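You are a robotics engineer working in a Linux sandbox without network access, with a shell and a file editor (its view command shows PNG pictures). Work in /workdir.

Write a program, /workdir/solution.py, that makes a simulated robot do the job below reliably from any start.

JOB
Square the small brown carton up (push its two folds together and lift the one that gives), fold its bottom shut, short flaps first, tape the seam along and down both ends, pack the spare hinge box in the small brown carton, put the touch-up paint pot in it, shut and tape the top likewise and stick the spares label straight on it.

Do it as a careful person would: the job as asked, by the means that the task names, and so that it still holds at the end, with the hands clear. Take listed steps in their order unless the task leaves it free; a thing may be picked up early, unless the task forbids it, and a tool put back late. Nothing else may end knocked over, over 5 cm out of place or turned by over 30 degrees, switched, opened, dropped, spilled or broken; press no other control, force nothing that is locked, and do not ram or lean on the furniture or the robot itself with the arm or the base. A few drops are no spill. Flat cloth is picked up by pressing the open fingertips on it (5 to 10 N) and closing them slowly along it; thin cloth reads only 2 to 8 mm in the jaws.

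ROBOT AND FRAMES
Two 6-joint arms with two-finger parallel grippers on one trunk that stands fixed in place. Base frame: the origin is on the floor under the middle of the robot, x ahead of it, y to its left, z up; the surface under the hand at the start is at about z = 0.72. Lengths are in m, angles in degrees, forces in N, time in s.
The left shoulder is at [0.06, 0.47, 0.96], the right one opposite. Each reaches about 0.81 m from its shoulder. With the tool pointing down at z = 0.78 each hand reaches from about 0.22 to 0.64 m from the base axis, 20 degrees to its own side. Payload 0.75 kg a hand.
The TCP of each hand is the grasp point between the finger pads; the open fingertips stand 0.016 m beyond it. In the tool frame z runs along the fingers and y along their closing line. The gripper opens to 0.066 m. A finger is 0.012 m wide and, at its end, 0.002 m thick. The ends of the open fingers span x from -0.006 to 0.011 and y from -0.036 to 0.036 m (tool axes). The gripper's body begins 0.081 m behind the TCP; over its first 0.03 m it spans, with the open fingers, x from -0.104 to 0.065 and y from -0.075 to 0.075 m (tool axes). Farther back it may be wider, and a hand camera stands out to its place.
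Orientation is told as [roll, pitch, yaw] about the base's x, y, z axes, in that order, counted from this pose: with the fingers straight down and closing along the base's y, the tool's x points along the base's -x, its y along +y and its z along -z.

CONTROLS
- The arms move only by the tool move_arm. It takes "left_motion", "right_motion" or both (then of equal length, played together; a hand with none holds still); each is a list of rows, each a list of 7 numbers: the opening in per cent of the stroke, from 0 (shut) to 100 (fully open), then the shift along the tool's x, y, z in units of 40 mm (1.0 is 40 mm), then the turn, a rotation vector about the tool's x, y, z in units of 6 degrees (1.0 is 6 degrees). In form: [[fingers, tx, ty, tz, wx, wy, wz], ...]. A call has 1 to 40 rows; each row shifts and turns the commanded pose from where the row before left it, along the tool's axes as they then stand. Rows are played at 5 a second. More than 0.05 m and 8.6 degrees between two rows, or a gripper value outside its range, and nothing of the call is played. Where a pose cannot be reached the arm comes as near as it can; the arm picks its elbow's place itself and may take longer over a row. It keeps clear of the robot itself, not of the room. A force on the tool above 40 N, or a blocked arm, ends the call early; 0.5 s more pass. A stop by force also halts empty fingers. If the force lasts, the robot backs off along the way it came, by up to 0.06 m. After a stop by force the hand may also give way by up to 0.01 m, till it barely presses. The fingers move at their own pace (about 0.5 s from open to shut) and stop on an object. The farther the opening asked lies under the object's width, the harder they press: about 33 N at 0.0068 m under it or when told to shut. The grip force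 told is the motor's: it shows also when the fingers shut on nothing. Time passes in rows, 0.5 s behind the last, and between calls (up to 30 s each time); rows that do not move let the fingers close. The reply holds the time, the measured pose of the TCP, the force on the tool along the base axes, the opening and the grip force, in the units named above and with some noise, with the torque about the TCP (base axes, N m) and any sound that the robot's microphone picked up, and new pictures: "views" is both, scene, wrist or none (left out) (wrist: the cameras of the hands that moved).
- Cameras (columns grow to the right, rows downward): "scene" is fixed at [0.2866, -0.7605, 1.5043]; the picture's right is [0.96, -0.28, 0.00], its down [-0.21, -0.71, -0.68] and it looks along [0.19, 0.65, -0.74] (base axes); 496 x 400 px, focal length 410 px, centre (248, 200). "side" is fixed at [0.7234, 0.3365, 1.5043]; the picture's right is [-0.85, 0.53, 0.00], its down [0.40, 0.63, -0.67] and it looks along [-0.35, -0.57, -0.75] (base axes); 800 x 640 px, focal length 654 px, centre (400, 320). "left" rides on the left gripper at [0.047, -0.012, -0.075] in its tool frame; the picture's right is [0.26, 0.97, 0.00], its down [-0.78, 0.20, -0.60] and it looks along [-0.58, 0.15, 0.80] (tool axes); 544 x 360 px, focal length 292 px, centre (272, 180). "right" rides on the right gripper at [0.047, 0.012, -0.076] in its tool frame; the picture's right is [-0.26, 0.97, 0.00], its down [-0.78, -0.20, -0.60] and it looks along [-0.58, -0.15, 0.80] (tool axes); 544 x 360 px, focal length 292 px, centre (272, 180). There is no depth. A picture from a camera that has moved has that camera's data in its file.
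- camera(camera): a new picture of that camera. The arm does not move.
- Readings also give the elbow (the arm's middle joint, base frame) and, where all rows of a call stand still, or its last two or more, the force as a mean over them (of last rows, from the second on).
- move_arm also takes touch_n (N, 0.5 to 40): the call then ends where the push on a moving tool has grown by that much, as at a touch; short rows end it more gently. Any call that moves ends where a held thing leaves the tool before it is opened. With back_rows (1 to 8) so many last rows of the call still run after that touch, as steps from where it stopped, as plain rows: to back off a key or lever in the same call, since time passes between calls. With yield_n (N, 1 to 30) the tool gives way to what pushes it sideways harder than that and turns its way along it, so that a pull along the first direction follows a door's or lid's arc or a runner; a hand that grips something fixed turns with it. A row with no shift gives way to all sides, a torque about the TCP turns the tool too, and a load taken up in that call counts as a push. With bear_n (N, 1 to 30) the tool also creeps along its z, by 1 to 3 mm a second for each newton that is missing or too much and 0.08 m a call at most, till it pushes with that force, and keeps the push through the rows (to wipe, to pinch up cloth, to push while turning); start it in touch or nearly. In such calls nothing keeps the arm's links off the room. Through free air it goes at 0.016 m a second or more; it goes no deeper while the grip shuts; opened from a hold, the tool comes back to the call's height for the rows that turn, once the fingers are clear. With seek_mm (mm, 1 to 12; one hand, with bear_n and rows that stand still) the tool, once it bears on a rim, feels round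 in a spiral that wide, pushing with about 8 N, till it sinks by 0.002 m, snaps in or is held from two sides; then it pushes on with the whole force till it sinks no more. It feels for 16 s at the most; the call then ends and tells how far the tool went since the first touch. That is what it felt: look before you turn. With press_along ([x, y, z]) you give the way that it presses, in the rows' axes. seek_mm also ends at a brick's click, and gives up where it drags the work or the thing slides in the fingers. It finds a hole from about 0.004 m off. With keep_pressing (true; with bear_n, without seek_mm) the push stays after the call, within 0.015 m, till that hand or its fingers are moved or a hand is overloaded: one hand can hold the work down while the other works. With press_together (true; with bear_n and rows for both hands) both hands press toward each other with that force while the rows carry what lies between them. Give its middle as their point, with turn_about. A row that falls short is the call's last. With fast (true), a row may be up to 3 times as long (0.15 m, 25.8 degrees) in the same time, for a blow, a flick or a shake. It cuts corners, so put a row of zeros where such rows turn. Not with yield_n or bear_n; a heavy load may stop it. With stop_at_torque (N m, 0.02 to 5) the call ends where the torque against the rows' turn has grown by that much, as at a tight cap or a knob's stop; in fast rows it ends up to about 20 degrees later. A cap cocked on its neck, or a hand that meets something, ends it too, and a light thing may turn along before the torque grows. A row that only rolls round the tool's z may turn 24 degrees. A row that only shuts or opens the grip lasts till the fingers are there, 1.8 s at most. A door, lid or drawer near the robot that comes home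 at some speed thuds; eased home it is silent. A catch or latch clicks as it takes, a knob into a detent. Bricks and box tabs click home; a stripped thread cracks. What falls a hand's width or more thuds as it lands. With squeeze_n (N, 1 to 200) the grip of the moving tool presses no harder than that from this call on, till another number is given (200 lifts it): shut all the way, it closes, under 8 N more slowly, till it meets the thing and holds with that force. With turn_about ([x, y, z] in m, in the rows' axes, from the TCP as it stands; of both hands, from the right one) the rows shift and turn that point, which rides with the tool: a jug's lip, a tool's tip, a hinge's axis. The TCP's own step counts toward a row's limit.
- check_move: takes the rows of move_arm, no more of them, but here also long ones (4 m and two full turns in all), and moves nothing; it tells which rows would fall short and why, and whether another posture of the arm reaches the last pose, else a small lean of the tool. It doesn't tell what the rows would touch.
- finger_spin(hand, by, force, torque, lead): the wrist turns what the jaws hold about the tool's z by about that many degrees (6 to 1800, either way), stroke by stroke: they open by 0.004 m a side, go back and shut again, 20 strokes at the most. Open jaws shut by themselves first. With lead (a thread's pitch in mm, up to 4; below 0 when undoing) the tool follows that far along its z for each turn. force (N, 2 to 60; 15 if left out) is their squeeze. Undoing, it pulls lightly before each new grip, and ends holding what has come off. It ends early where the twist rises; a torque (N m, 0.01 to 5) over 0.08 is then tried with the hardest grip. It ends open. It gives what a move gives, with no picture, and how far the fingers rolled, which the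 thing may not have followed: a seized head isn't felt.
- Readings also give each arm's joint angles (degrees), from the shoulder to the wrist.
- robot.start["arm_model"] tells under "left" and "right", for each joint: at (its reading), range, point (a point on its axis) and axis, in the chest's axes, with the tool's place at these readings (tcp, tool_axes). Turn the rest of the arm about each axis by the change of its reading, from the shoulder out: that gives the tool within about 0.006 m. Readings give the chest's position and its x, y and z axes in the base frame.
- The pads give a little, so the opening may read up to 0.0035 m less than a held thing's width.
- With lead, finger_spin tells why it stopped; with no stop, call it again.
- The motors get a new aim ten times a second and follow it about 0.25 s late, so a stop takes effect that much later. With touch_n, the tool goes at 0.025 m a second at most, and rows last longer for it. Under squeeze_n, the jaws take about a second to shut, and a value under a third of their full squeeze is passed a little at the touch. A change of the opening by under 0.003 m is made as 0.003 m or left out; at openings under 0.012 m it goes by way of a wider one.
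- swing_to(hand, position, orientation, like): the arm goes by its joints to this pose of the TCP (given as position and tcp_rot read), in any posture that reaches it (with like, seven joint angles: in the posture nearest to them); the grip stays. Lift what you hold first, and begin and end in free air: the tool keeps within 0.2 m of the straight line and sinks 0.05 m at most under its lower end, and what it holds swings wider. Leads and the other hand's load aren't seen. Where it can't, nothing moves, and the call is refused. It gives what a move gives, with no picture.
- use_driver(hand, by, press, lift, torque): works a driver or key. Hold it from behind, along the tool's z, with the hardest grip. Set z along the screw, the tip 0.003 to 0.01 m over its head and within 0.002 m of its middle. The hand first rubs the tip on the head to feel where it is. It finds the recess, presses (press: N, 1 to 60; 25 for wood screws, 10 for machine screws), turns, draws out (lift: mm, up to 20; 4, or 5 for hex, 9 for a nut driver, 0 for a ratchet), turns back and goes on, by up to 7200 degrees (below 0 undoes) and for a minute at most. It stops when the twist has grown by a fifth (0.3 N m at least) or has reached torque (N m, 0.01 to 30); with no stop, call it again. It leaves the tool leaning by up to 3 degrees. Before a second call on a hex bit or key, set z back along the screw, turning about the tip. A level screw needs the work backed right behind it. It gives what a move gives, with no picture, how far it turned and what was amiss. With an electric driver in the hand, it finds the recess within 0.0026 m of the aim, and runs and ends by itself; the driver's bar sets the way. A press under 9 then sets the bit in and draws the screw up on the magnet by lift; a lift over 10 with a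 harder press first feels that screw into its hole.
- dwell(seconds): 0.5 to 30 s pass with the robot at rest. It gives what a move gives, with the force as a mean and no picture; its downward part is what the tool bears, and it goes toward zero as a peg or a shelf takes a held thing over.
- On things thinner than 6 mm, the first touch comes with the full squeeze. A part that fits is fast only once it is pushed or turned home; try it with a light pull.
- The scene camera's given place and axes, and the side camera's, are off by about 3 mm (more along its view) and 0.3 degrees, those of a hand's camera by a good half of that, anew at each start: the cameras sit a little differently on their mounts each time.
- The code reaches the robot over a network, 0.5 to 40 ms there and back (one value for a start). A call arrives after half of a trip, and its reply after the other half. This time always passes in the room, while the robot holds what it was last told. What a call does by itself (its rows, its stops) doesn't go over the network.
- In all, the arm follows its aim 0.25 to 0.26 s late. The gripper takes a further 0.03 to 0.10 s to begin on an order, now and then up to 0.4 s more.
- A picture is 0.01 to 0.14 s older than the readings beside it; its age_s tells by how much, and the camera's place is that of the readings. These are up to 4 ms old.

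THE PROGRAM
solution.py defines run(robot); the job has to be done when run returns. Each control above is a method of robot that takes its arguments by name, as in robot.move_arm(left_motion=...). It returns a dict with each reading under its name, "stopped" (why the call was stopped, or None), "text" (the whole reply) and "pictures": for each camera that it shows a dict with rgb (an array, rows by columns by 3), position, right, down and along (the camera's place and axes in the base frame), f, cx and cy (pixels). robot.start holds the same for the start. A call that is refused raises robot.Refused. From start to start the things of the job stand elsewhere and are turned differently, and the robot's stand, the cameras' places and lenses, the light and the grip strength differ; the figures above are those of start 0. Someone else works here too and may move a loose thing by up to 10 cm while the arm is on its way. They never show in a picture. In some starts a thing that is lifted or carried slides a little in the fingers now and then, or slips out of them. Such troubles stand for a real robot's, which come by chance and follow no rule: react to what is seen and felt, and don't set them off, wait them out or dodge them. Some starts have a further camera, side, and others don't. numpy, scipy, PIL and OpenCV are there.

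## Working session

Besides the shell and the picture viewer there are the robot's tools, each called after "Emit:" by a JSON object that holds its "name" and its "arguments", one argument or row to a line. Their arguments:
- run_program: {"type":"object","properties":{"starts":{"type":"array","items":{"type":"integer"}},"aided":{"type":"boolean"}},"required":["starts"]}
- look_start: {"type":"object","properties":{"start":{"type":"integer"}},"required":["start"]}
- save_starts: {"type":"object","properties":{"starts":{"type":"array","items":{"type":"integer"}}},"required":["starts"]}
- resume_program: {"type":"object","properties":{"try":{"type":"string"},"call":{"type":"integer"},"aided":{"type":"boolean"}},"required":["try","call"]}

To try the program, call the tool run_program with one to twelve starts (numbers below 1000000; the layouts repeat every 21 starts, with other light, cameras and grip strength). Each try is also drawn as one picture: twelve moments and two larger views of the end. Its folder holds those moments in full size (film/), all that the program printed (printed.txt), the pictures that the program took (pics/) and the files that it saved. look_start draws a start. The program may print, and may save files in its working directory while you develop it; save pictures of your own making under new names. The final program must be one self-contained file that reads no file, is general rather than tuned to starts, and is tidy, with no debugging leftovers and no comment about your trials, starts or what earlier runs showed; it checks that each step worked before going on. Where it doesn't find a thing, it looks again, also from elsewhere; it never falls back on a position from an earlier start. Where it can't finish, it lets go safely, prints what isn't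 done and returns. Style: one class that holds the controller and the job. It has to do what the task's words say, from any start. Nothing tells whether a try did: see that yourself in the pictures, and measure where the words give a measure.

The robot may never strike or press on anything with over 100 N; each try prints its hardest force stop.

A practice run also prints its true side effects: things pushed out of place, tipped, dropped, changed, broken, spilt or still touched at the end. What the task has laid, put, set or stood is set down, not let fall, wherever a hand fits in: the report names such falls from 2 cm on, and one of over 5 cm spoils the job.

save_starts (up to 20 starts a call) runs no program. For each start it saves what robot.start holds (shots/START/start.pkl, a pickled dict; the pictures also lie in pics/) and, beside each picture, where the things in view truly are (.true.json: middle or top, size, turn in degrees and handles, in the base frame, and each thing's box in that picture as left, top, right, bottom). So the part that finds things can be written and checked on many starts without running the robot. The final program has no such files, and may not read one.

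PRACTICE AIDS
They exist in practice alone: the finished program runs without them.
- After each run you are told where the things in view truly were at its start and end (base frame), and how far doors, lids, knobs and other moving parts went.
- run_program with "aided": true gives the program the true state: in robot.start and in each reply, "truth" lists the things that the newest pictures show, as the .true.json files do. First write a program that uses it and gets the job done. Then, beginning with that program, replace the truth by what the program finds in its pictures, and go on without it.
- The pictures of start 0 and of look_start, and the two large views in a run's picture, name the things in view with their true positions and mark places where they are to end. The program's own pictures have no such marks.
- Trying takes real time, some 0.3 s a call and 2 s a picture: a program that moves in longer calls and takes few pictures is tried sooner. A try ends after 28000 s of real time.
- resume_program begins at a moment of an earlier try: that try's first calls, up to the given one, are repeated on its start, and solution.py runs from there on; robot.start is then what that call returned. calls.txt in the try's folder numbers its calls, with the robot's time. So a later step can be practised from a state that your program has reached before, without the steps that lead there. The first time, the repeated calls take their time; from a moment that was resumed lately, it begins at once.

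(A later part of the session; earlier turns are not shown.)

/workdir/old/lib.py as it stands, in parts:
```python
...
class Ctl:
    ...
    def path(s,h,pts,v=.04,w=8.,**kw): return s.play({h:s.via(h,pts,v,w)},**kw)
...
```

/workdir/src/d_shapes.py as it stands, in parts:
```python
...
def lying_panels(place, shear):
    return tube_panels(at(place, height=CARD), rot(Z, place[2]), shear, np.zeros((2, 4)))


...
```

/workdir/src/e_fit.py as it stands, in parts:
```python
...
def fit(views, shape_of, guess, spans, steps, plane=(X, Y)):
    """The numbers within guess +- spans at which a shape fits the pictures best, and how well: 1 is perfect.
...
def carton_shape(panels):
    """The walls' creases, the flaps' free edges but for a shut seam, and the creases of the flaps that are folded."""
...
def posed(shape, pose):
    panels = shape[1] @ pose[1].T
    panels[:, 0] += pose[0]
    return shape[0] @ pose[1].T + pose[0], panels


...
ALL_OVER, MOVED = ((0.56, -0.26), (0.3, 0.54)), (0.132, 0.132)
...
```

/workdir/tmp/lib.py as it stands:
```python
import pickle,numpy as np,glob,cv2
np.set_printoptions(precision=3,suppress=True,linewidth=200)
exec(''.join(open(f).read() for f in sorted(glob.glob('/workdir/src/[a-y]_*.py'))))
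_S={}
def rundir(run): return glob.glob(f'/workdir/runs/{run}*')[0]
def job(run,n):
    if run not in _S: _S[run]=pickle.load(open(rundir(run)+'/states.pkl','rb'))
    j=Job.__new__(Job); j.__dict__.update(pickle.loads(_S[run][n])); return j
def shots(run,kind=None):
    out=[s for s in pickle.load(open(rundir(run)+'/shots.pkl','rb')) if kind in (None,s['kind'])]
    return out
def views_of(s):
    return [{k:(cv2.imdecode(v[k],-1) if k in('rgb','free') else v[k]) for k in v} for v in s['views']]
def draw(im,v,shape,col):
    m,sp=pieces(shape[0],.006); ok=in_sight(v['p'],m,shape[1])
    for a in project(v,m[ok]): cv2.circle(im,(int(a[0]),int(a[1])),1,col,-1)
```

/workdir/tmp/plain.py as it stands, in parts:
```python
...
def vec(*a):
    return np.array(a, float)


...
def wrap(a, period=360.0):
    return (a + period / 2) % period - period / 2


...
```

```bash
cd /workdir && cat src/r_tape.py src/t_job.py
```

```text
    # ----- tape

    def hoisting(self, place):
        """Poses that lift the gun from its place, nearly level. It sinks in the fingers till its handle meets the
        gripper's body. It rolls and veers so that the wrist stays bent, and comes nearer where the arm is stretched."""
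        out = (at(place) - SHOULDER['right'])[:2]
        nearer = -unit(out) * np.clip(norm(out) - 0.44, 0, 0.12)

        def way(roll, veer):
            poses = []
            for height, share in ((0.012, 0), (0.05, 0.2), (0.09, 0.6), (0.14, 0.9), (0.2, 1)):
                turned = place + vec(*nearer, veer) * share
                R = rot(Z, turned[2]) @ rot(Y, 10 * share) @ rot(X, roll * share)
                poses.append((at(turned, *GUN_GRASP[0][:2], GUN_HEIGHT + GUN_GRASP[0][2] + height), R @ GUN_GRASP[1]))
            room = max([self.room('right', q, poses) for q in ik_all('right', *poses[0])[:1]], default=-99)
            return min(room, 18) - abs(veer) / 15 - abs(roll) / 8, poses

        return max((way(roll, veer) for roll in (0, 10, -10, 20, -20) for veer in (0, 15, 30, -15, -30, -45)),
                   key=lambda choice: choice[0])[1]

    def grasp_gun(self):
        """Takes the gun by its handle and hoists it."""
        place = self.find('gun', 'right')
        lying = at(place, height=GUN_HEIGHT), rot(Z, place[2])
        grasp, hoist = compose(lying, GUN_GRASP), self.hoisting(place)
        self.travel(right=[shifted(grasp, Z * 0.07), grasp] + hoist, grip=dict(right=80), rest=2)
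        if not self.still_there('gun', 'right'):
            raise Mishap('the gun has been moved')
        if not self.gun_astray and (self.gun_home is None or norm(at(place) - at(self.gun_home)) > 0.03):
            self.gun_home = place
        self.move(0.6, right=grasp)
        self.settle('right')
        self.gun_astray = True
        self.fingers(right=SHUT, squeeze_n=200)
        if not 0.016 < self.opening('right') < 0.028:
            raise Mishap('the fingers have missed the gun')
        self.hold_gun(compose(inverse(self.pose('right')), lying))
        self.move(0.6, right=hoist)
        self.see_gun_in_hand()

    def take_gun(self):
        """Takes the gun while the left hand keeps the flaps down."""
        for _ in range(3):
            try:
                return self.grasp_gun()
            except Mishap as why:
                if self.held['right'] or isinstance(why, Unseen):
                    raise
                print(f'Taking the gun again: {why}.')
                self.stay(left=-Z * 5)
                self.move(0.2, left=[shifted(self.on_seam(), Z * 0.003), self.on_seam()], push=dict(left=-Z * 8))
                self.back_off('right')
        raise Mishap('the gun cannot be taken')

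    def see_gun_in_hand(self):
        in_hand = gun_in_hand(self.look('right'), self.pose('right'), self.in_hand)
        if in_hand is None:
            raise Mishap('the gun is not to be seen in the fingers')
        self.hold_gun(in_hand)

    def hold_gun(self, in_hand):
        self.in_hand, self.held['right'] = in_hand, 'gun'
        self.load['right'] = 5.4, in_hand[0] + in_hand[1] @ vec(-0.026, -0.009, 0)
        self.point['right'] = in_hand[0] + in_hand[1] @ ROLLER
        self.carried['right'] = placed_balls(in_hand, GUN_BALLS)
        self.blocks.pop('gun', None)

    def put_back(self, hand):
        """Sets what a hand holds down where it was taken from."""
        name = self.held[hand]
        if name == 'gun':
            way = self.hoisting(self.gun_home)[::-1]
            self.way_back[name], self.things[name] = way + [shifted(way[-1], -Z * 0.012)], self.gun_home
        way = self.way_back[name]
        self.travel(**{hand: way}, speed=0.8)
        self.move(0.5, **{hand: way[:-1]})
        self.release(hand)
        self.gun_astray &= name != 'gun'
        self.move(0.2, **{hand: way[-1]}, rest=2)
        self.fingers(**{hand: 80 if name == 'gun' else OPEN}, squeeze_n=200)
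        self.shift(hand, Z * 0.07, 0.6)

    def tidy_gun(self):
        """Takes a gun that has slipped out of the fingers back to its place."""
        if self.gun_astray:
            self.grasp_gun()
            self.put_back('right')

    def roller(self):
        """Where the gun's roller is, in the carton's axes and from the middle of its top."""
        p, R = self.pose('right')
        return rot(Z, -self.place[2]) @ (p + R @ self.point['right'] - at(self.place, height=self.rim + 0.002))

    def rolling(self, along, height, slope):
        """The tool's pose that puts the roller at a place over the seam."""
        gun = gun_at(moved(self.place, 0, self.aside), along, self.rim + 0.002 + height, slope)
        return compose(gun, inverse(self.in_hand))

    def roll_to(self, stops, force, speed=0.3, **options):
        """Moves the roller through some stops, and steers it back over the seam."""
        self.move(speed, right=[self.rolling(*stop) for stop in stops], push=dict(right=force), **options)
        self.aside = np.clip(self.aside - 0.6 * self.roller()[1], -0.012, 0.012)

    def bear_on(self, stop, direction, wanted, force):
        """The tape takes only under a firm push, and the soft arm and grip give back some of what they are told.
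        Tells the force to ask for to get the wanted one."""
        for _ in range(4):
            lack = wanted - self.pushing('right', direction)
            if lack < 0.4:
                break
            force = min(force + 1.2 * lack, 2 * wanted)
            self.roll_to([stop], direction * force, rest=3)
        return force

    def tape_far_end(self):
        """Runs the roller up the far end wall and onto the top."""
        a, r, wall = axes(self.place)[0], ROLLER_RADIUS, END + ROLLER_RADIUS
        self.aside = 0.0
        steep = next((slope for slope in (104, 101, 98)
                      if elbow_bend('right', self.rolling(wall, -0.03, slope)) > 70), 95)
        stops = (END + 0.04, 0.03, 90), (END + 0.03, -0.04, steep), (0, r, 85), (-wall, -0.05, 35)
        self.travel(right=[self.rolling(*stop) for stop in stops], speed=0.8, rest=2)
        self.see_gun_in_hand()
        self.move(0.5, right=self.rolling(*stops[1]))
        self.settle('right')
        self.move(push=dict(left=-Z * 10), rest=1)
        for wanted in (6, 6.5, 7):
            self.roll_to([(wall, -0.04, steep)], a * 0)
            self.roll_to([(wall, -0.04, steep)], -a * 6, rest=3)
            force = self.bear_on((wall, -0.04, steep), -a, wanted, 6)
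            self.roll_to([(wall, -0.002, steep)], -a * force)
            if self.heard('rip') or wanted == 7:
                break
            # No tape is unrolling, so its end has not stuck.
            self.roll_to([(wall + 0.008, -0.002, steep)], a * 0)
            self.roll_to([(wall + 0.008, -0.04, steep)], a * 0)
        low = np.clip(-self.roller()[2], 0, 0.015)
        if low > 0.005:
            self.roll_to([(wall, low - 0.002, steep)], -a * force)
        along = END + r * 0.3
        self.roll_to([(END + r * 0.8, r * 0.6 + low, steep - 4), (along, r + low + 0.004, steep - 8)], -a * 2.5, 0.15)
        # The tape drags on the roller, which has to be past the edge before it presses.
        for _ in range(6):
            if self.roller()[0] > END - 0.011:
                along, low = along - 0.006, low + np.clip(r + 0.003 - self.roller()[2], 0, 0.004)
                self.roll_to([(along, r + low + 0.004, steep - 10)], -a * 2.5)
        self.roll_to([(along - 0.005, r, 88)], -Z * 9 - a * 2.5, rest=2)
        if self.roller()[2] < 0.002:
            raise Mishap('the roller has dropped off the far edge')
        self.roll_to([(END - 0.04, r, 88)], -Z * 11 - a)

    def hold_beside_seam(self):
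        """The roller now keeps the flaps down: the left hand makes way and holds the carton beside the seam."""
        b = axes(self.place)[1]
        hold = fingertip(at(self.place, 0, 0.062, self.rim + 0.002), leaning(rot(Z, 30) @ b, 45), x=0.005)
        self.shift('left', Z * 0.025, 0.3, push=dict(left=b * 0))
        self.move(0.6, left=shifted(hold, Z * 0.025), grip=dict(left=SHUT))
        self.move(0.3, left=hold)
        self.move(push=dict(left=-Z * 9), rest=3)

    def tape_along(self):
        """Runs the roller along the seam up to the near edge. Only a steep gun presses hard without turning in
        the fingers."""
        a = axes(self.place)[0]
        for along in (0.04, 0, -0.04, -0.08, -0.118, -0.123, -0.129, -0.136):
            if self.roller()[0] > 0.006 - END:
                lag = self.goal['right'][0] - self.joints('right')[0]
                self.trim['right'][0] = np.clip(self.trim['right'][0] + 0.8 * lag, -3, 3)
                self.roll_to([(along, ROLLER_RADIUS, 88)], -Z * 11 - a)
                if self.roller()[2] < 0:
                    raise Mishap('the gun has turned in the fingers')

    def tape_near_end(self):
        """Runs the roller over the near edge and down the end wall, and tilts the gun till its blade cuts."""
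        (a, b), r, wall = axes(self.place), ROLLER_RADIUS, -END - ROLLER_RADIUS
        self.roll_to([(0.008 - END, r, 70), (0.004 - END, r, 37)], -Z * 2 - a, 0.4)
        self.roll_to([(-END - r * 0.8, r * 0.5, 35), (wall - 0.002, -0.008, 34)], -Z * 3 - a, 0.15)
        for past in (0.012, 0.022, 0.032):
            if self.roller()[2] > -0.005 or self.roller()[0] > wall:
                self.roll_to([(wall - past, -0.008, 34)], -Z * 3 - a, 0.15)
        if self.roller()[2] > -0.003:
            raise Mishap('the roller does not get over the near edge')
        self.trim['right'][0] = 0
        for depth in (0.009, 0.02, 0.024):
            self.roll_to([(wall, -depth, 34)], a * 5.5, 0.2, rest=4)
            force = self.bear_on((wall, -depth, 34), a, 5.8, 5.5)
            self.roll_to([(wall, -0.03, 34)], a * force - Z * 2, 0.2)
            if self.roller()[2] < -0.017:
                break
            # The roller has caught on the wall's upper edge.
            self.roll_to([(wall - 0.003, -0.02, 34)], -Z * 2 - a, 0.1, rest=2)
        self.roll_to([(wall, -0.05, 34)], a * force - Z * 2, 0.2)
        for slope in (43, 48, 53, 58, 64):
            self.roll_to([(wall, -0.05, slope)], a * force, 0.4, rest=1)
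            if self.heard('snap'):
                break
        self.roll_to([(-END - 0.04, -0.04, slope), (-END - 0.06, 0.08, 60)], a * 0, 0.45)
        hold = self.aim('left')
        self.move(0.5, left=[shifted(hold, Z * 0.03), shifted(hold, Z * 0.1 + b * 0.06)], push=dict(left=a * 0))

    def taped_at(self, along):
        """Whether the last pictures show tape on both sides of the seam: on the top or, beyond it, down an end wall."""
        (a, b), side = axes(self.place), np.sign(along)
        pose = ((at(self.place, along, 0, self.rim + 0.003), frame(Z, y=b)) if abs(along) < END
                else (at(self.place, side * END, 0, self.rim + END - abs(along)), frame(a * side, y=b)))
        panels = standing_panels(self.place, self.rim, np.full(4, 90))
        return tape_shows(self.views, pose, panels) > 0.43

    def check_tape(self):
        """Looks whether the tape shows all along the seam and on both ends. After three passes, less will do."""
        self.see_carton(*HANDS, ends=True)
        shows = [self.taped_at(side * along)
                 for along in (0.02, 0.05, 0.08, 0.11, END + 0.013, END + 0.035) for side in (1, -1)]
        self.taped = all(shows) or self.passes > 2 and self.flaps[::2].min() > 85 and any(shows[:8])
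        if self.taped:
            self.flaps, self.passes = np.full(4, 90.0), 0
            self.note_carton()
        if self.taped and not all(shows):
            self.doubts.append(f'the tape on the {"bottom" if self.rim == HIGH_RIM else "top"} does not show all along')

    def shut_and_tape(self):
        """Shuts the upper end and tapes it; again where some of the tape does not show."""
        if self.passes:
            self.check_tape()
        while not self.taped:
            if self.passes > 3:
                raise Mishap('no tape holds the flaps')
            self.shut_flaps()
            self.take_gun()
            self.passes += 1
            self.tape_far_end()
            self.hold_beside_seam()
            self.tape_along()
            self.tape_near_end()
            self.put_back('right')
            self.check_tape()

    # ----- turning over

    def turn_over(self):
        """Turns the carton, end over end, onto its taped bottom."""
        if self.rim == LOW_RIM:
            return
        half = SHORT / 2 + 0.002

        def stop(place, height, roll):
            b = axes(place)[1]
            return at(place, height=height), b, rot(b, roll) @ -Z, 12 * cosd(roll)

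        def bulk(height, roll, rim):
            return lambda place: [balls_on(standing_panels(place, rim, np.zeros(4))),
                                  self.pinched_bulk(stop(place, height, roll), half + 0.02)]

        xs, ys, headings = (-0.03, -0.015, 0), (-0.02, 0, 0.02), (0, 8, 16)
        start = self.roomiest(vec(0.355, -0.08, -4), bulk(0.128, 0, HIGH_RIM), xs, ys, headings)
        end = self.roomiest(vec(0.36, -0.085, -4), bulk(0.061, 180, LOW_RIM), xs, ys, headings)
        for _ in range(3):
            self.slide(start, half, HIGH_RIM - 0.07)
            self.see_carton(*HANDS)
            if self.is_at(start, 0.015, 7, along=0.06):
                break
        high = vec(0.36, -0.08, 0)
        stops = [stop(self.place, 0.128, 0), stop(self.place, 0.145, 0)]
        stops += [stop(high, 0.2, roll) for roll in range(0, 181, 30)] + [stop(end, 0.09, 180), stop(end, 0.061, 180)]
        self.pinch_and_turn(stops, half, 10)
        self.place, self.rim, self.flaps, self.taped = end, LOW_RIM, np.zeros(4), False
        self.see_carton(*HANDS)

    # ----- the job

    def back_off(self, hand):
        """Eases a hand off, opens it unless it carries something, and takes it clear."""
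        with suppress(Mishap):
            self.stay(**{hand: np.zeros(3)})
            if not self.held[hand] and self.opening(hand) > 0.0012:
                self.fingers(**{hand: OPEN}, squeeze_n=200)
        for step in (Z * 0.04 if self.held[hand] else Z * 0.015 - self.aim(hand)[1][:, 2] * 0.04, Z * 0.07, Z * 0.07):
            if self.clearance(hand, self.goal[hand]) < 0.03:
                with suppress(Mishap):
                    self.shift(hand, step, 0.5)

    def recover(self):
        """After a mishap: takes the hands clear, empties the right one and sees how the carton stands."""
        for hand in HANDS:
            self.back_off(hand)
        if self.held['right']:
            self.put_back('right')
        free = [hand for hand in HANDS if not self.held[hand]]
        self.see_carton(*free)
        if self.flaps[::2].max() > 85 and not (self.taped or any(self.taped_at(along) for along in (-0.08, 0, 0.11))):
            self.flaps[::2] = np.minimum(self.flaps[::2], 45)
            self.see_carton(*free)

    def persist(self, step, *arguments):
        """Does a step, going on from what is seen after each mishap."""
        for attempt in range(6):
            try:
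                if attempt:
                    self.recover()
                return step(*arguments)
            except Mishap as why:
                print(f'Mishap: {why}.')
        raise Mishap('one step has failed too often')

    def work(self):
        steps = [('squaring the carton up', self.square_up),
                 ('standing it bottom up', self.stand_up),
                 ('shutting and taping its bottom', self.shut_and_tape),
                 ('turning it over', self.turn_over),
                 ('packing the hinge box', self.pack, 'box'),
                 ('packing the paint pot', self.pack, 'pot'),
                 ('shutting and taping its top', self.shut_and_tape),
                 ('sticking the label on', self.stick_label),
                 ('putting the tape gun back', self.tidy_gun)]
        try:
            self.see_all()
            while steps:
                self.persist(*steps[0][1:])
                steps.pop(0)
        except Exception as why:  # whatever has gone wrong, the hands still let go safely
            print(f'Giving up: {why}.')
        for hand in HANDS:
            self.back_off(hand)
        for hand in HANDS:
            with suppress(Mishap):
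                if self.held[hand]:
                    self.put_back(hand)
                self.withdraw(hand)
        for step in steps:
            print(f'Not done: {step[0]}.')
        for doubt in self.doubts:
            print(f'In doubt: {doubt}.')
        if not steps:
            print('The carton is packed, taped and labelled.')


def run(robot):
    Job(robot).work()
```

```bash
cd /workdir && ls runs | tail -60 | tr '\n' ' ' && cat dev/dev.py && grep -n "def calibrate" -A48 src/m_ctl.py | head -120
```

```text
095_start1024 095_start1025 095_start1026 095_start1027 095_start1028 095_start2016 095_start2017 095_start2018 096_start1025 097_start2998 097_start2999 097_start3000 097_start3001 097_start3002 097_start3003 097_start3004 097_start3005 098_start50004 098_start50005 098_start50006 098_start50007 098_start50008 098_start50009 098_start50010 098_start50011 098_start50012 098_start50013 098_start50014 098_start50015 099_start50005 100_start1015 100_start1018 100_start1026 100_start3003 100_start50005 101_start60016 101_start60017 101_start60018 101_start60019 101_start60020 101_start60021 101_start60022 101_start60023 101_start60024 101_start60025 101_start60026 101_start60027 102_start60026 103_start70028 103_start70029 103_start70030 103_start70031 103_start70032 103_start70033 103_start70034 103_start70035 103_start70036 103_start70037 103_start70038 103_start70039 

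import pickle, base64, traceback, copy, time
np.set_printoptions(precision=3,suppress=True,linewidth=200)
NAMES=dict(box='spare hinge box',pot='touch-up paint pot',gun='red tape gun',feeder='spares label',leaflet='carton leaflet')
def I(v,k=1): return '['+' '.join(str(int(round(x*k))) for x in v)+']'
def PL(p): return I((p[0]*1000,p[1]*1000,*p[2:]))
QS=[]
_fit,_flap_fold,_tape_shows=fit,flap_fold,tape_shows
def fit(*a,**k):
    r=_fit(*a,**k); QS.append(r[1]); return r
FF=[]
def flap_fold(*a):
    r=_flap_fold(*a); FF.append(f'{a[-1]}:{r[0]}/{r[1]*100:.0f}'); return r
SO=[]; FT=[]; _fit_thing=fit_thing
def fit_thing(lie,views,near=None,walls=None):
    if not views or DRY: return near,0
    r=_fit_thing(lie,views,near,walls); FT.append(f'{r[1]*100:.0f}'); return r
DRY=[]
def tape_shows(*a):
    r=_tape_shows(*a); SO.append(r); return r
class Dev(Job):
    def __init__(s,robot):
        s.T={}; s.n=0; s.states={}; s.shots=[]; s.trace=open('trace.txt','w'); s.dry=type(robot).__name__=='R'; s.stage=0; DRY.extend([1]*s.dry)
        Job.__init__(s,robot)
        if STATE: s.__dict__.update(min((pickle.loads(base64.b64decode(x)) for x in STATE),key=lambda d:abs(d.get('time',0)-robot.start['time_s'])*(('time' in d))+sum(np.abs(d['goal'][h]-s.joints(h)).sum() for h in HANDS)+100*norm(vec(*d['T']['C']['centre'])-next((vec(*t['centre']) for t in robot.start.get('truth',[]) if t['name']=='small brown carton'),vec(*d['T']['C']['centre'])))))
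        s.truth(robot.start); s.aided=bool(robot.start.get('truth'))
    def note_(s,*a,loud=False):
        print(f'#{s.n}',*a,file=s.trace,flush=True)
        if loud: print(f'#{s.n}',*a)
    def truth(s,r):
        for t in r.get('truth') or []: s.T[t['name'].replace('small brown carton','C')]=t
    def snap(s): s.states[s.n]=pickle.dumps({k:v for k,v in s.__dict__.items() if k not in('robot','reply','states','views','shots','trace','dry','aided')})
    def where(s,n=1):
        f=[f for f in traceback.extract_stack() if f.name not in('call','play','move','shift','travel','swing','settle','fingers','look','where','look_at','<listcomp>','see_carton','roll_to','bear_on','pick_out','let_go','take_route','send')]
        return ' '.join(f'{g.name}:{g.lineno}' for g in f[-n:])
    def call(s,control,**kw):
        r=Job.call(s,control,**kw); s.n+=1; s.time=s.reply['time_s']; s.truth(r)
        if r['stopped']: s.note_('STOP',s.where(),r['stopped'][:90],loud='fold_short' not in s.where() or 'left the tool' not in r['stopped'])
        for l in r['text'].split('\n'):
            if 'joints allow' in l: pass
            elif l.split(':')[0] not in KNOWN and not l.startswith(('left_','right_','stopped')):
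                s.note_('TEXT',s.where(),l[:140],loud='rip' not in l and 'snap' not in l)
        if control=='move_arm' and not s.dry:
            e=lambda h:h[0].upper()+I(s.pose(h)[0]-s.aim(h)[0],1000)+I(s.force(h)) if h+'_motion' in kw else ''
            s.note_(s.where(),s.brief(),*map(e,HANDS),s.extra())
        s.snap(); return r
    def roomiest(s,best,bulk,*a):
        p=Job.roomiest(s,best,bulk,*a); f=traceback.extract_stack()[-2]; s.note_('room',f.name,PL(p),I([s.gap([b]) for b in bulk(p)],1000)); return p
    def brief(s):
        T=s.T; C=T.get('C')
        if not C or 'C left wall' not in T: return ''
        return f"C{I(C['centre'],1000)} {C['yaw']:.0f} t{C['tilt']:.0f} w{T['C left wall']['now']:.0f}"
    def play(s,*a,**k):
        ok=Job.play(s,*a,**k); s.snap()
        if s.dry:
            for h,qs in a[0].items():
                if len(qs) and min(q[2] for q in qs)<52 and 'survey' not in s.where(): print('WARN q3',h,round(min(q[2] for q in qs)),s.where())
        return ok
    def persist(s,step,*a):
        s.stage+=1; s.note_('STEP',step.__name__,*a,f"t={s.reply['time_s']:.0f}")
        def logged(*a):
            try: return step(*a)
            except Mishap as e:
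                s.note_('RECOVER',[f'{f.name}:{f.lineno}' for f in traceback.extract_tb(e.__traceback__)[1:]],s.brief(),loud=True); raise
        return Job.persist(s,logged,*a)
    def recover(s):
        if s.dry: raise RuntimeError('dry mishap')
        Job.recover(s)
    def keep(s,kind,views,**more):
        if s.dry: return
        V=[{k:(cv2.imencode('.png',v[k])[1] if k in('rgb','free') else v[k]) for k in v if k!='features' and k[0]!='edges'} for v in views]
        st={k:copy.deepcopy(s.__dict__.get(k)) for k in('place','shear','lying','rim','flaps','things','error')}
        s.shots.append(dict(kind=kind,n=s.n,views=V,T=copy.deepcopy(s.T),state=st,**more))
    def true_thing(s,name):
        t=s.T[NAMES[name]]; p=vec(*t['centre'][:2],t['yaw']); return moved(p,.036,.009) if name=='gun' else p
    def thing_err(s,name,place):
        if NAMES[name] not in s.T: return np.zeros(3)
        e=place-s.true_thing(name); e[2]=wrap(e[2],dict(box=180,pot=1).get(name,360)); return e
    def true_carton(s):
        T=s.T; C=T['C']; shear=T['C left wall']['now']
        if C['tilt']<30 or C['tilt']>150: return dict(lying=True,place=vec(*C['centre'][:2],wrap(C['yaw']+90)),shear=shear)
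        g=lambda k:vec(*T['C '+k]['centre']); l,r=g('left wall'),g('right wall'); m=(l+r)/2
        a=(r-l)*vec(1,1,0); sign=1 if a[0]-a[1]>0 else -1; a=a*sign
        up='bottom' if g('back bottom flap')[2]>g('back top flap')[2] else 'top'
        side=lambda k:(g('back wall')-m)@np.cross(Z,a)>0
        order=['back' if not side(0) else 'front','left' if sign>0 else 'right','back' if side(0) else 'front','right' if sign>0 else 'left']
        return dict(lying=False,place=vec(*m[:2],heading(a)),shear=shear,rim=HIGH_RIM if m[2]>.82 else LOW_RIM,flaps=vec(*[T[f'C {k} {up} flap']['now'] for k in order]))
    def calibrate(s,views):
        n=Job.calibrate(s,views); s.keep('survey',views); s.note_('cal',n,*[s.error[h][6:12].round(1) for h in HANDS]); return n
    def see_all(s):
        if s.dry:
            s.survey(); s.__dict__.update(s.true_carton()); s.note_carton()
            for n in NAMES:
                if NAMES[n] in s.T: s.note(n,s.true_thing(n))
            s.note_table()
            return
        Job.see_all(s); s.snap()
        if s.aided: s.note_('all',PL(s.place-s.true_carton()['place']),*[n+PL(s.thing_err(n,p)) for n,p in sorted(s.things.items())],loud=True)
    def find_flat_carton(s,views):
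        z=s.error['left'][14]; ok=Job.find_flat_carton(s,views); s.note_('level',round(s.error['left'][14]-z,1),I(QS,100)); return ok
    def fit_carton(s,views,spans):
        if s.dry: return vec(*s.place,s.shear),1
        if spans[0]<.03 or spans[0]>.2: s.keep('carton',views)
        x,q=Job.fit_carton(s,views,spans); s.cq=s.__dict__.get('cq',[])[-2:]+[q]; return x,q
    def see_carton(s,*hands,**k):
        guess=s.place; s.cq=[]; FF.clear(); Job.see_carton(s,*hands,**k); s.snap()
        if s.dry: return
        out=['see',s.where(),PL(s.place),round(s.shear),'off',PL(s.place-guess),'q',I(s.cq,100),*FF]; loud=False
        if s.aided:
            t=s.true_carton(); e=s.place-t['place']; out+=['err',PL(e),round(t['shear']),I(t.get('flaps',[]))]
            loud=norm(e[:2])>.012 or abs(e[2])>3 or (s.lying and abs(s.shear-t['shear'])>4) or len(s.cq)>2 or norm((s.place-guess)[:2])>.03
            if not s.lying and not t['lying'] and np.abs(np.minimum(s.flaps,90)-np.minimum(t['flaps'],90)).max()>10: loud=True
        s.note_(*out,loud=loud)
    def pick_out(s,name,views,near,*a):
        if s.dry: return True
        s.keep(name,views); FT.clear(); ok=Job.pick_out(s,name,views,near,*a); e=s.thing_err(name,s.things[name]); t=s.T.get(NAMES[name],{})
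        s.note_('thing',s.where(2),s.lie[name],len(views),*FT,'err'+PL(e),f"t{t.get('tilt')}",loud=not ok or s.lie[name]!=name or s.aided and (norm(e[:2])>.013 or abs(e[2])>5)); s.snap()
        return ok
    def still_there(s,name,hand):
        if s.dry: return True
        ok=Job.still_there(s,name,hand); s.note_('still',name,round(QS[-1],2),PL(s.thing_err(name,s.things[name])),loud=QS[-1]<.26); return ok
    def pose(s,hand): return s.aim(hand) if s.dry and s.held['right']=='gun' and hand in s.goal else Job.pose(s,hand)
    def true_in_hand(s):
        g=s.T['red tape gun']; ce=vec(*g['centre']); hd=vec(*g['handles'][0]); p,R=s.pose('right'); v=-R[:,1]
        u=unit(ce-hd-v*.017); v=unit(v-u*(u@v)); return compose(inverse((p,R)),(ce+u*.036+v*.009,np.column_stack([u,v,np.cross(u,v)])))
    def hold_gun(s,in_hand):
        if not s.held['right'] and not s.dry: s.keep('gun closed',[s.look('right')],in_hand=s.true_in_hand() if s.aided else None,got=in_hand)
        Job.hold_gun(s,in_hand)
    def see_gun_in_hand(s):
        if s.dry:
            import os
            s.hold_gun(compose((np.zeros(3),rot(Y,float(os.environ.get('DROOP',0)))),inverse(GUN_GRASP))); return
        V=[s.look(n) for n in ('right','left','scene')]; h=s.true_in_hand() if s.aided else None
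        s.keep('gun held',V,in_hand=h,tool=s.pose('right')); Job.see_gun_in_hand(s); s.snap()
        f=lambda h:I(inverse(h)[0],1000)+f' {np.degrees(np.arcsin(h[1][2,0])):.1f}'
        s.note_('gun in hand',f(s.in_hand),*(['true',f(h),'roller err',I(h[1].T@(s.in_hand[0]+s.in_hand[1]@ROLLER-h[0]-h[1]@ROLLER),1000)] if s.aided else []),loud='tape_far' in s.where(2))
    def taped_at(s,along):
        ok=Job.taped_at(s,along); s.note_('tape',along,round(SO[-1],2),loud=not ok and not s.dry); return ok or s.dry
    def label_in(s,views,pose,k):
        if s.dry: return 0,.19
        if not s.label_laid: s.keep('label held',views)
        r=Job.label_in(views,pose,k); s.note_('label',round(r[0],1),round(r[1],2),s.extra() if s.label_laid else '',loud=s.label_laid); return r
    def span(s):
        d=Job.span(s); s.note_('span',round(d*1000)); return d+(.1 if s.dry and 'pinch' in s.where(2) else 0)
    def extra(s):
        if s.lying or 'C right wall' not in s.T: return ''
        try: t=s.true_carton()
        except KeyError: return ''
        if t['lying']: return ''
        out=PL(t['place'])+I(t['flaps']); loc=lambda p:I(rot(Z,-t['place'][2])@(p-at(t['place'],height=t['rim']+.0022)),1000)
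        if s.held.get('right')=='gun':
            h=s.true_in_hand(); ce,Rg=compose(s.pose('right'),h)
            out+=' roller'+loc(ce+Rg@ROLLER)+f' GAM{np.degrees(np.arcsin(h[1][2,0])):.0f} m'+I(s.roller(),1000)+f" F{s.pushing('right',-axes(s.place)[0]):.1f} Z{s.pushing('right',-Z):.1f}/{-(s.aim('right')[1]@s.press['right'])[2]:.0f} B{np.degrees(np.arcsin(-Rg[2,0])):.0f}"
        elif s.held.get('right'):
            g=s.T[NAMES[s.held['right']]]; ce=vec(*g['centre']); p,R=s.pose('right'); out+=' at'+loc(ce)+' inhand'+I(R.T@(ce-p),1000)+f" t{g['tilt']}"
        if s.held.get('left') or 'label' in s.way_back:
            g=s.T['spares label']; ce=vec(*g['centre']); p,R=s.pose('left'); out+=' label'+loc(ce)+' inhand'+I(R.T@(ce-p),1000)+f" y{g['yaw']} t{g['tilt']}"
        return out
KNOWN={'stops so far','time_s','chest position','chest axes','taken'}
def run(robot):
    c=Dev(robot)
    try: experiment(c)
    except Exception as e: print('ERROR',[f'{f.name}:{f.lineno}' for f in traceback.extract_tb(e.__traceback__)[1:]],repr(e))
    if not c.dry: pickle.dump(c.states,open('states.pkl','wb')); pickle.dump(c.shots,open('shots.pkl','wb'))
    c.trace.close()
466:    def calibrate(self, views):
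467-        """Finds the errors of the arms and cameras that make the pictures agree, and tells in how many points."""
468-        names = list(ERROR_SPREAD)
469-        spread = np.concatenate([ERROR_SPREAD[name] for name in names])
470-        cuts = np.cumsum([len(ERROR_SPREAD[name]) for name in names])[:-1]
471-        pairs = [(a, b, *match(a, b, 50)) for a, b in itertools.combinations(views, 2)]
472-        pairs = [pair for pair in pairs if len(pair[2]) >= 6]
473-
474-        def residuals(x):
475-            self.error = dict(zip(names, np.split(x, cuts)))
476-            for view in views:
477-                self.placed(view)
478-            return np.concatenate([epipolar_error(a, b, rays(a, pa), rays(b, pb)) for a, b, pa, pb in pairs])
479-
480-        x = np.concatenate([self.error[name] for name in names])
481-        for scale in (20, 10, 5, 2.5, 1.5, 1, 1):
482-            r = residuals(x)
483-            jacobian = np.array([(residuals(x + e * 1e-3) - r) / 1e-3 for e in np.eye(len(x))]).T
484-            step = np.zeros(len(x))
485-            for _ in range(8):
486-                weight = 1 / (1 + ((r + jacobian @ step) / scale) ** 2) ** 2 / max(scale, 1.5) ** 2
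487-                step = -np.linalg.solve(jacobian.T @ (jacobian * weight[:, None]) + np.diag(spread ** -2.0),
488-                                        jacobian.T @ (weight * r) + x / spread ** 2)
489-            x = x + step
490-        return int(np.sum(np.abs(residuals(x)) < 1.5))
```

```bash
cd /workdir && cat > tmp/fc.py <<'E'
exec(open('/workdir/tmp/lib.py').read())
import sys,time,os
runs=sorted(os.path.basename(os.path.dirname(p)) for p in glob.glob('/workdir/runs/*/shots.pkl'))
runs=[r for r in runs if int(r[:3])>=int(sys.argv[1])][int(sys.argv[2])::2]
for r in runs:
    try: s=shots(r,'survey')
    except Exception as e: print(r,'?',e); continue
    if not s or 'C left wall' not in s[0]['T']: continue
    s=s[0]; V=views_of(s); C=s['T']['C']; true=vec(*C['centre'][:2],wrap(C['yaw']+90)); shear=s['state']['shear']
    def shape(x): return posed(carton_shape(lying_panels(x[:3], shear)), (Z * (x[3] + 0.0012), np.eye(3)))
    t=time.time()
    x0,q0 = fit(V, shape, (*ALL_OVER[0], 0, 0), (*ALL_OVER[1], 48, 0), (0.012, 0.012, 4, 0.006))
    x, q = fit(V, shape, x0, (0.006, 0.006, 1, 0.008), (0.003, 0.003, 1, 0.002)); t1=time.time()
    y, p = fit(V, shape, x0, (0.12, 0.12, 4, 0.006), (0.006, 0.006, 2, 0.006)); 
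    y, p = fit(V, shape, y, (0.006, 0.006, 1, 0.008), (0.003, 0.003, 1, 0.002)); t2=time.time()
    f=lambda x,q:f'{((x[:3]-true)*(1000,1000,1)).round()} z{x[3]*1000:.1f} q{q:.2f}'
    print(r,len(V),f'{q0:.2f}',f(x,q),'|',f(y,p),f'{t1-t:.1f} {t2-t1:.1f}',flush=True)
E
(python3 tmp/fc.py 90 0 > tmp/fc0.txt 2>&1 & python3 tmp/fc.py 90 1 > tmp/fc1.txt 2>&1; wait); sort tmp/fc0.txt tmp/fc1.txt | cut -c1-130
```

```text
Still running in the background as job /tmp/bash_jobs.1000/b82b2ccf4a69 (pid 21334).
```

```bash
cd /workdir && cat > tmp/g1.py <<'E'
exec(open('/workdir/tmp/lib.py').read())
S=shots('103_start70038','gun')
for s in S: print(s['n'],len(s['views']),s['T']['red tape gun']['centre'],s['T']['red tape gun']['yaw'],s['T']['red tape gun']['tilt'],s['state']['things']['gun'])
s=[s for s in S if s['n']>=550][:2]
V=views_of(s[0]); W=views_of(s[1])
ims=[cv2.resize(v['rgb'],(544,360)) for v in (W)][:9]
while len(ims)%3: ims.append(ims[0]*0)
cv2.imwrite('/workdir/tmp/m.png',np.vstack([np.hstack(ims[i:i+3]) for i in range(0,len(ims),3)])[...,::-1])
E
python3 tmp/g1.py; cat tmp/fc0.txt tmp/fc1.txt | wc -l
```

```text
181 3 [0.434, -0.54, 0.749] 1.0 0 [ 0.47  -0.53   0.333]
420 3 [0.438, -0.538, 0.749] 1.0 0 [ 0.47  -0.531  0.333]
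554 3 [0.436, -0.536, 0.774] 77.0 90 [ 0.481 -0.406  0.333]
567 11 [0.436, -0.536, 0.774] 77.0 90 [ 0.481 -0.406  0.333]
581 3 [0.436, -0.536, 0.774] 77.0 90 [ 0.481 -0.406  0.333]
594 11 [0.436, -0.536, 0.774] 77.0 90 [ 0.481 -0.406  0.333]
608 3 [0.436, -0.536, 0.774] 77.0 90 [ 0.481 -0.406  0.333]
621 11 [0.436, -0.536, 0.774] 77.0 90 [ 0.481 -0.406  0.333]
635 3 [0.436, -0.536, 0.774] 77.0 90 [ 0.481 -0.406  0.333]
648 11 [0.436, -0.536, 0.774] 77.0 90 [ 0.481 -0.406  0.333]
662 3 [0.436, -0.536, 0.774] 77.0 90 [ 0.481 -0.406  0.333]
675 11 [0.436, -0.536, 0.774] 77.0 90 [ 0.481 -0.406  0.333]
689 3 [0.436, -0.536, 0.774] 77.0 90 [ 0.481 -0.406  0.333]
702 11 [0.436, -0.536, 0.774] 77.0 90 [ 0.481 -0.406  0.333]
54
```

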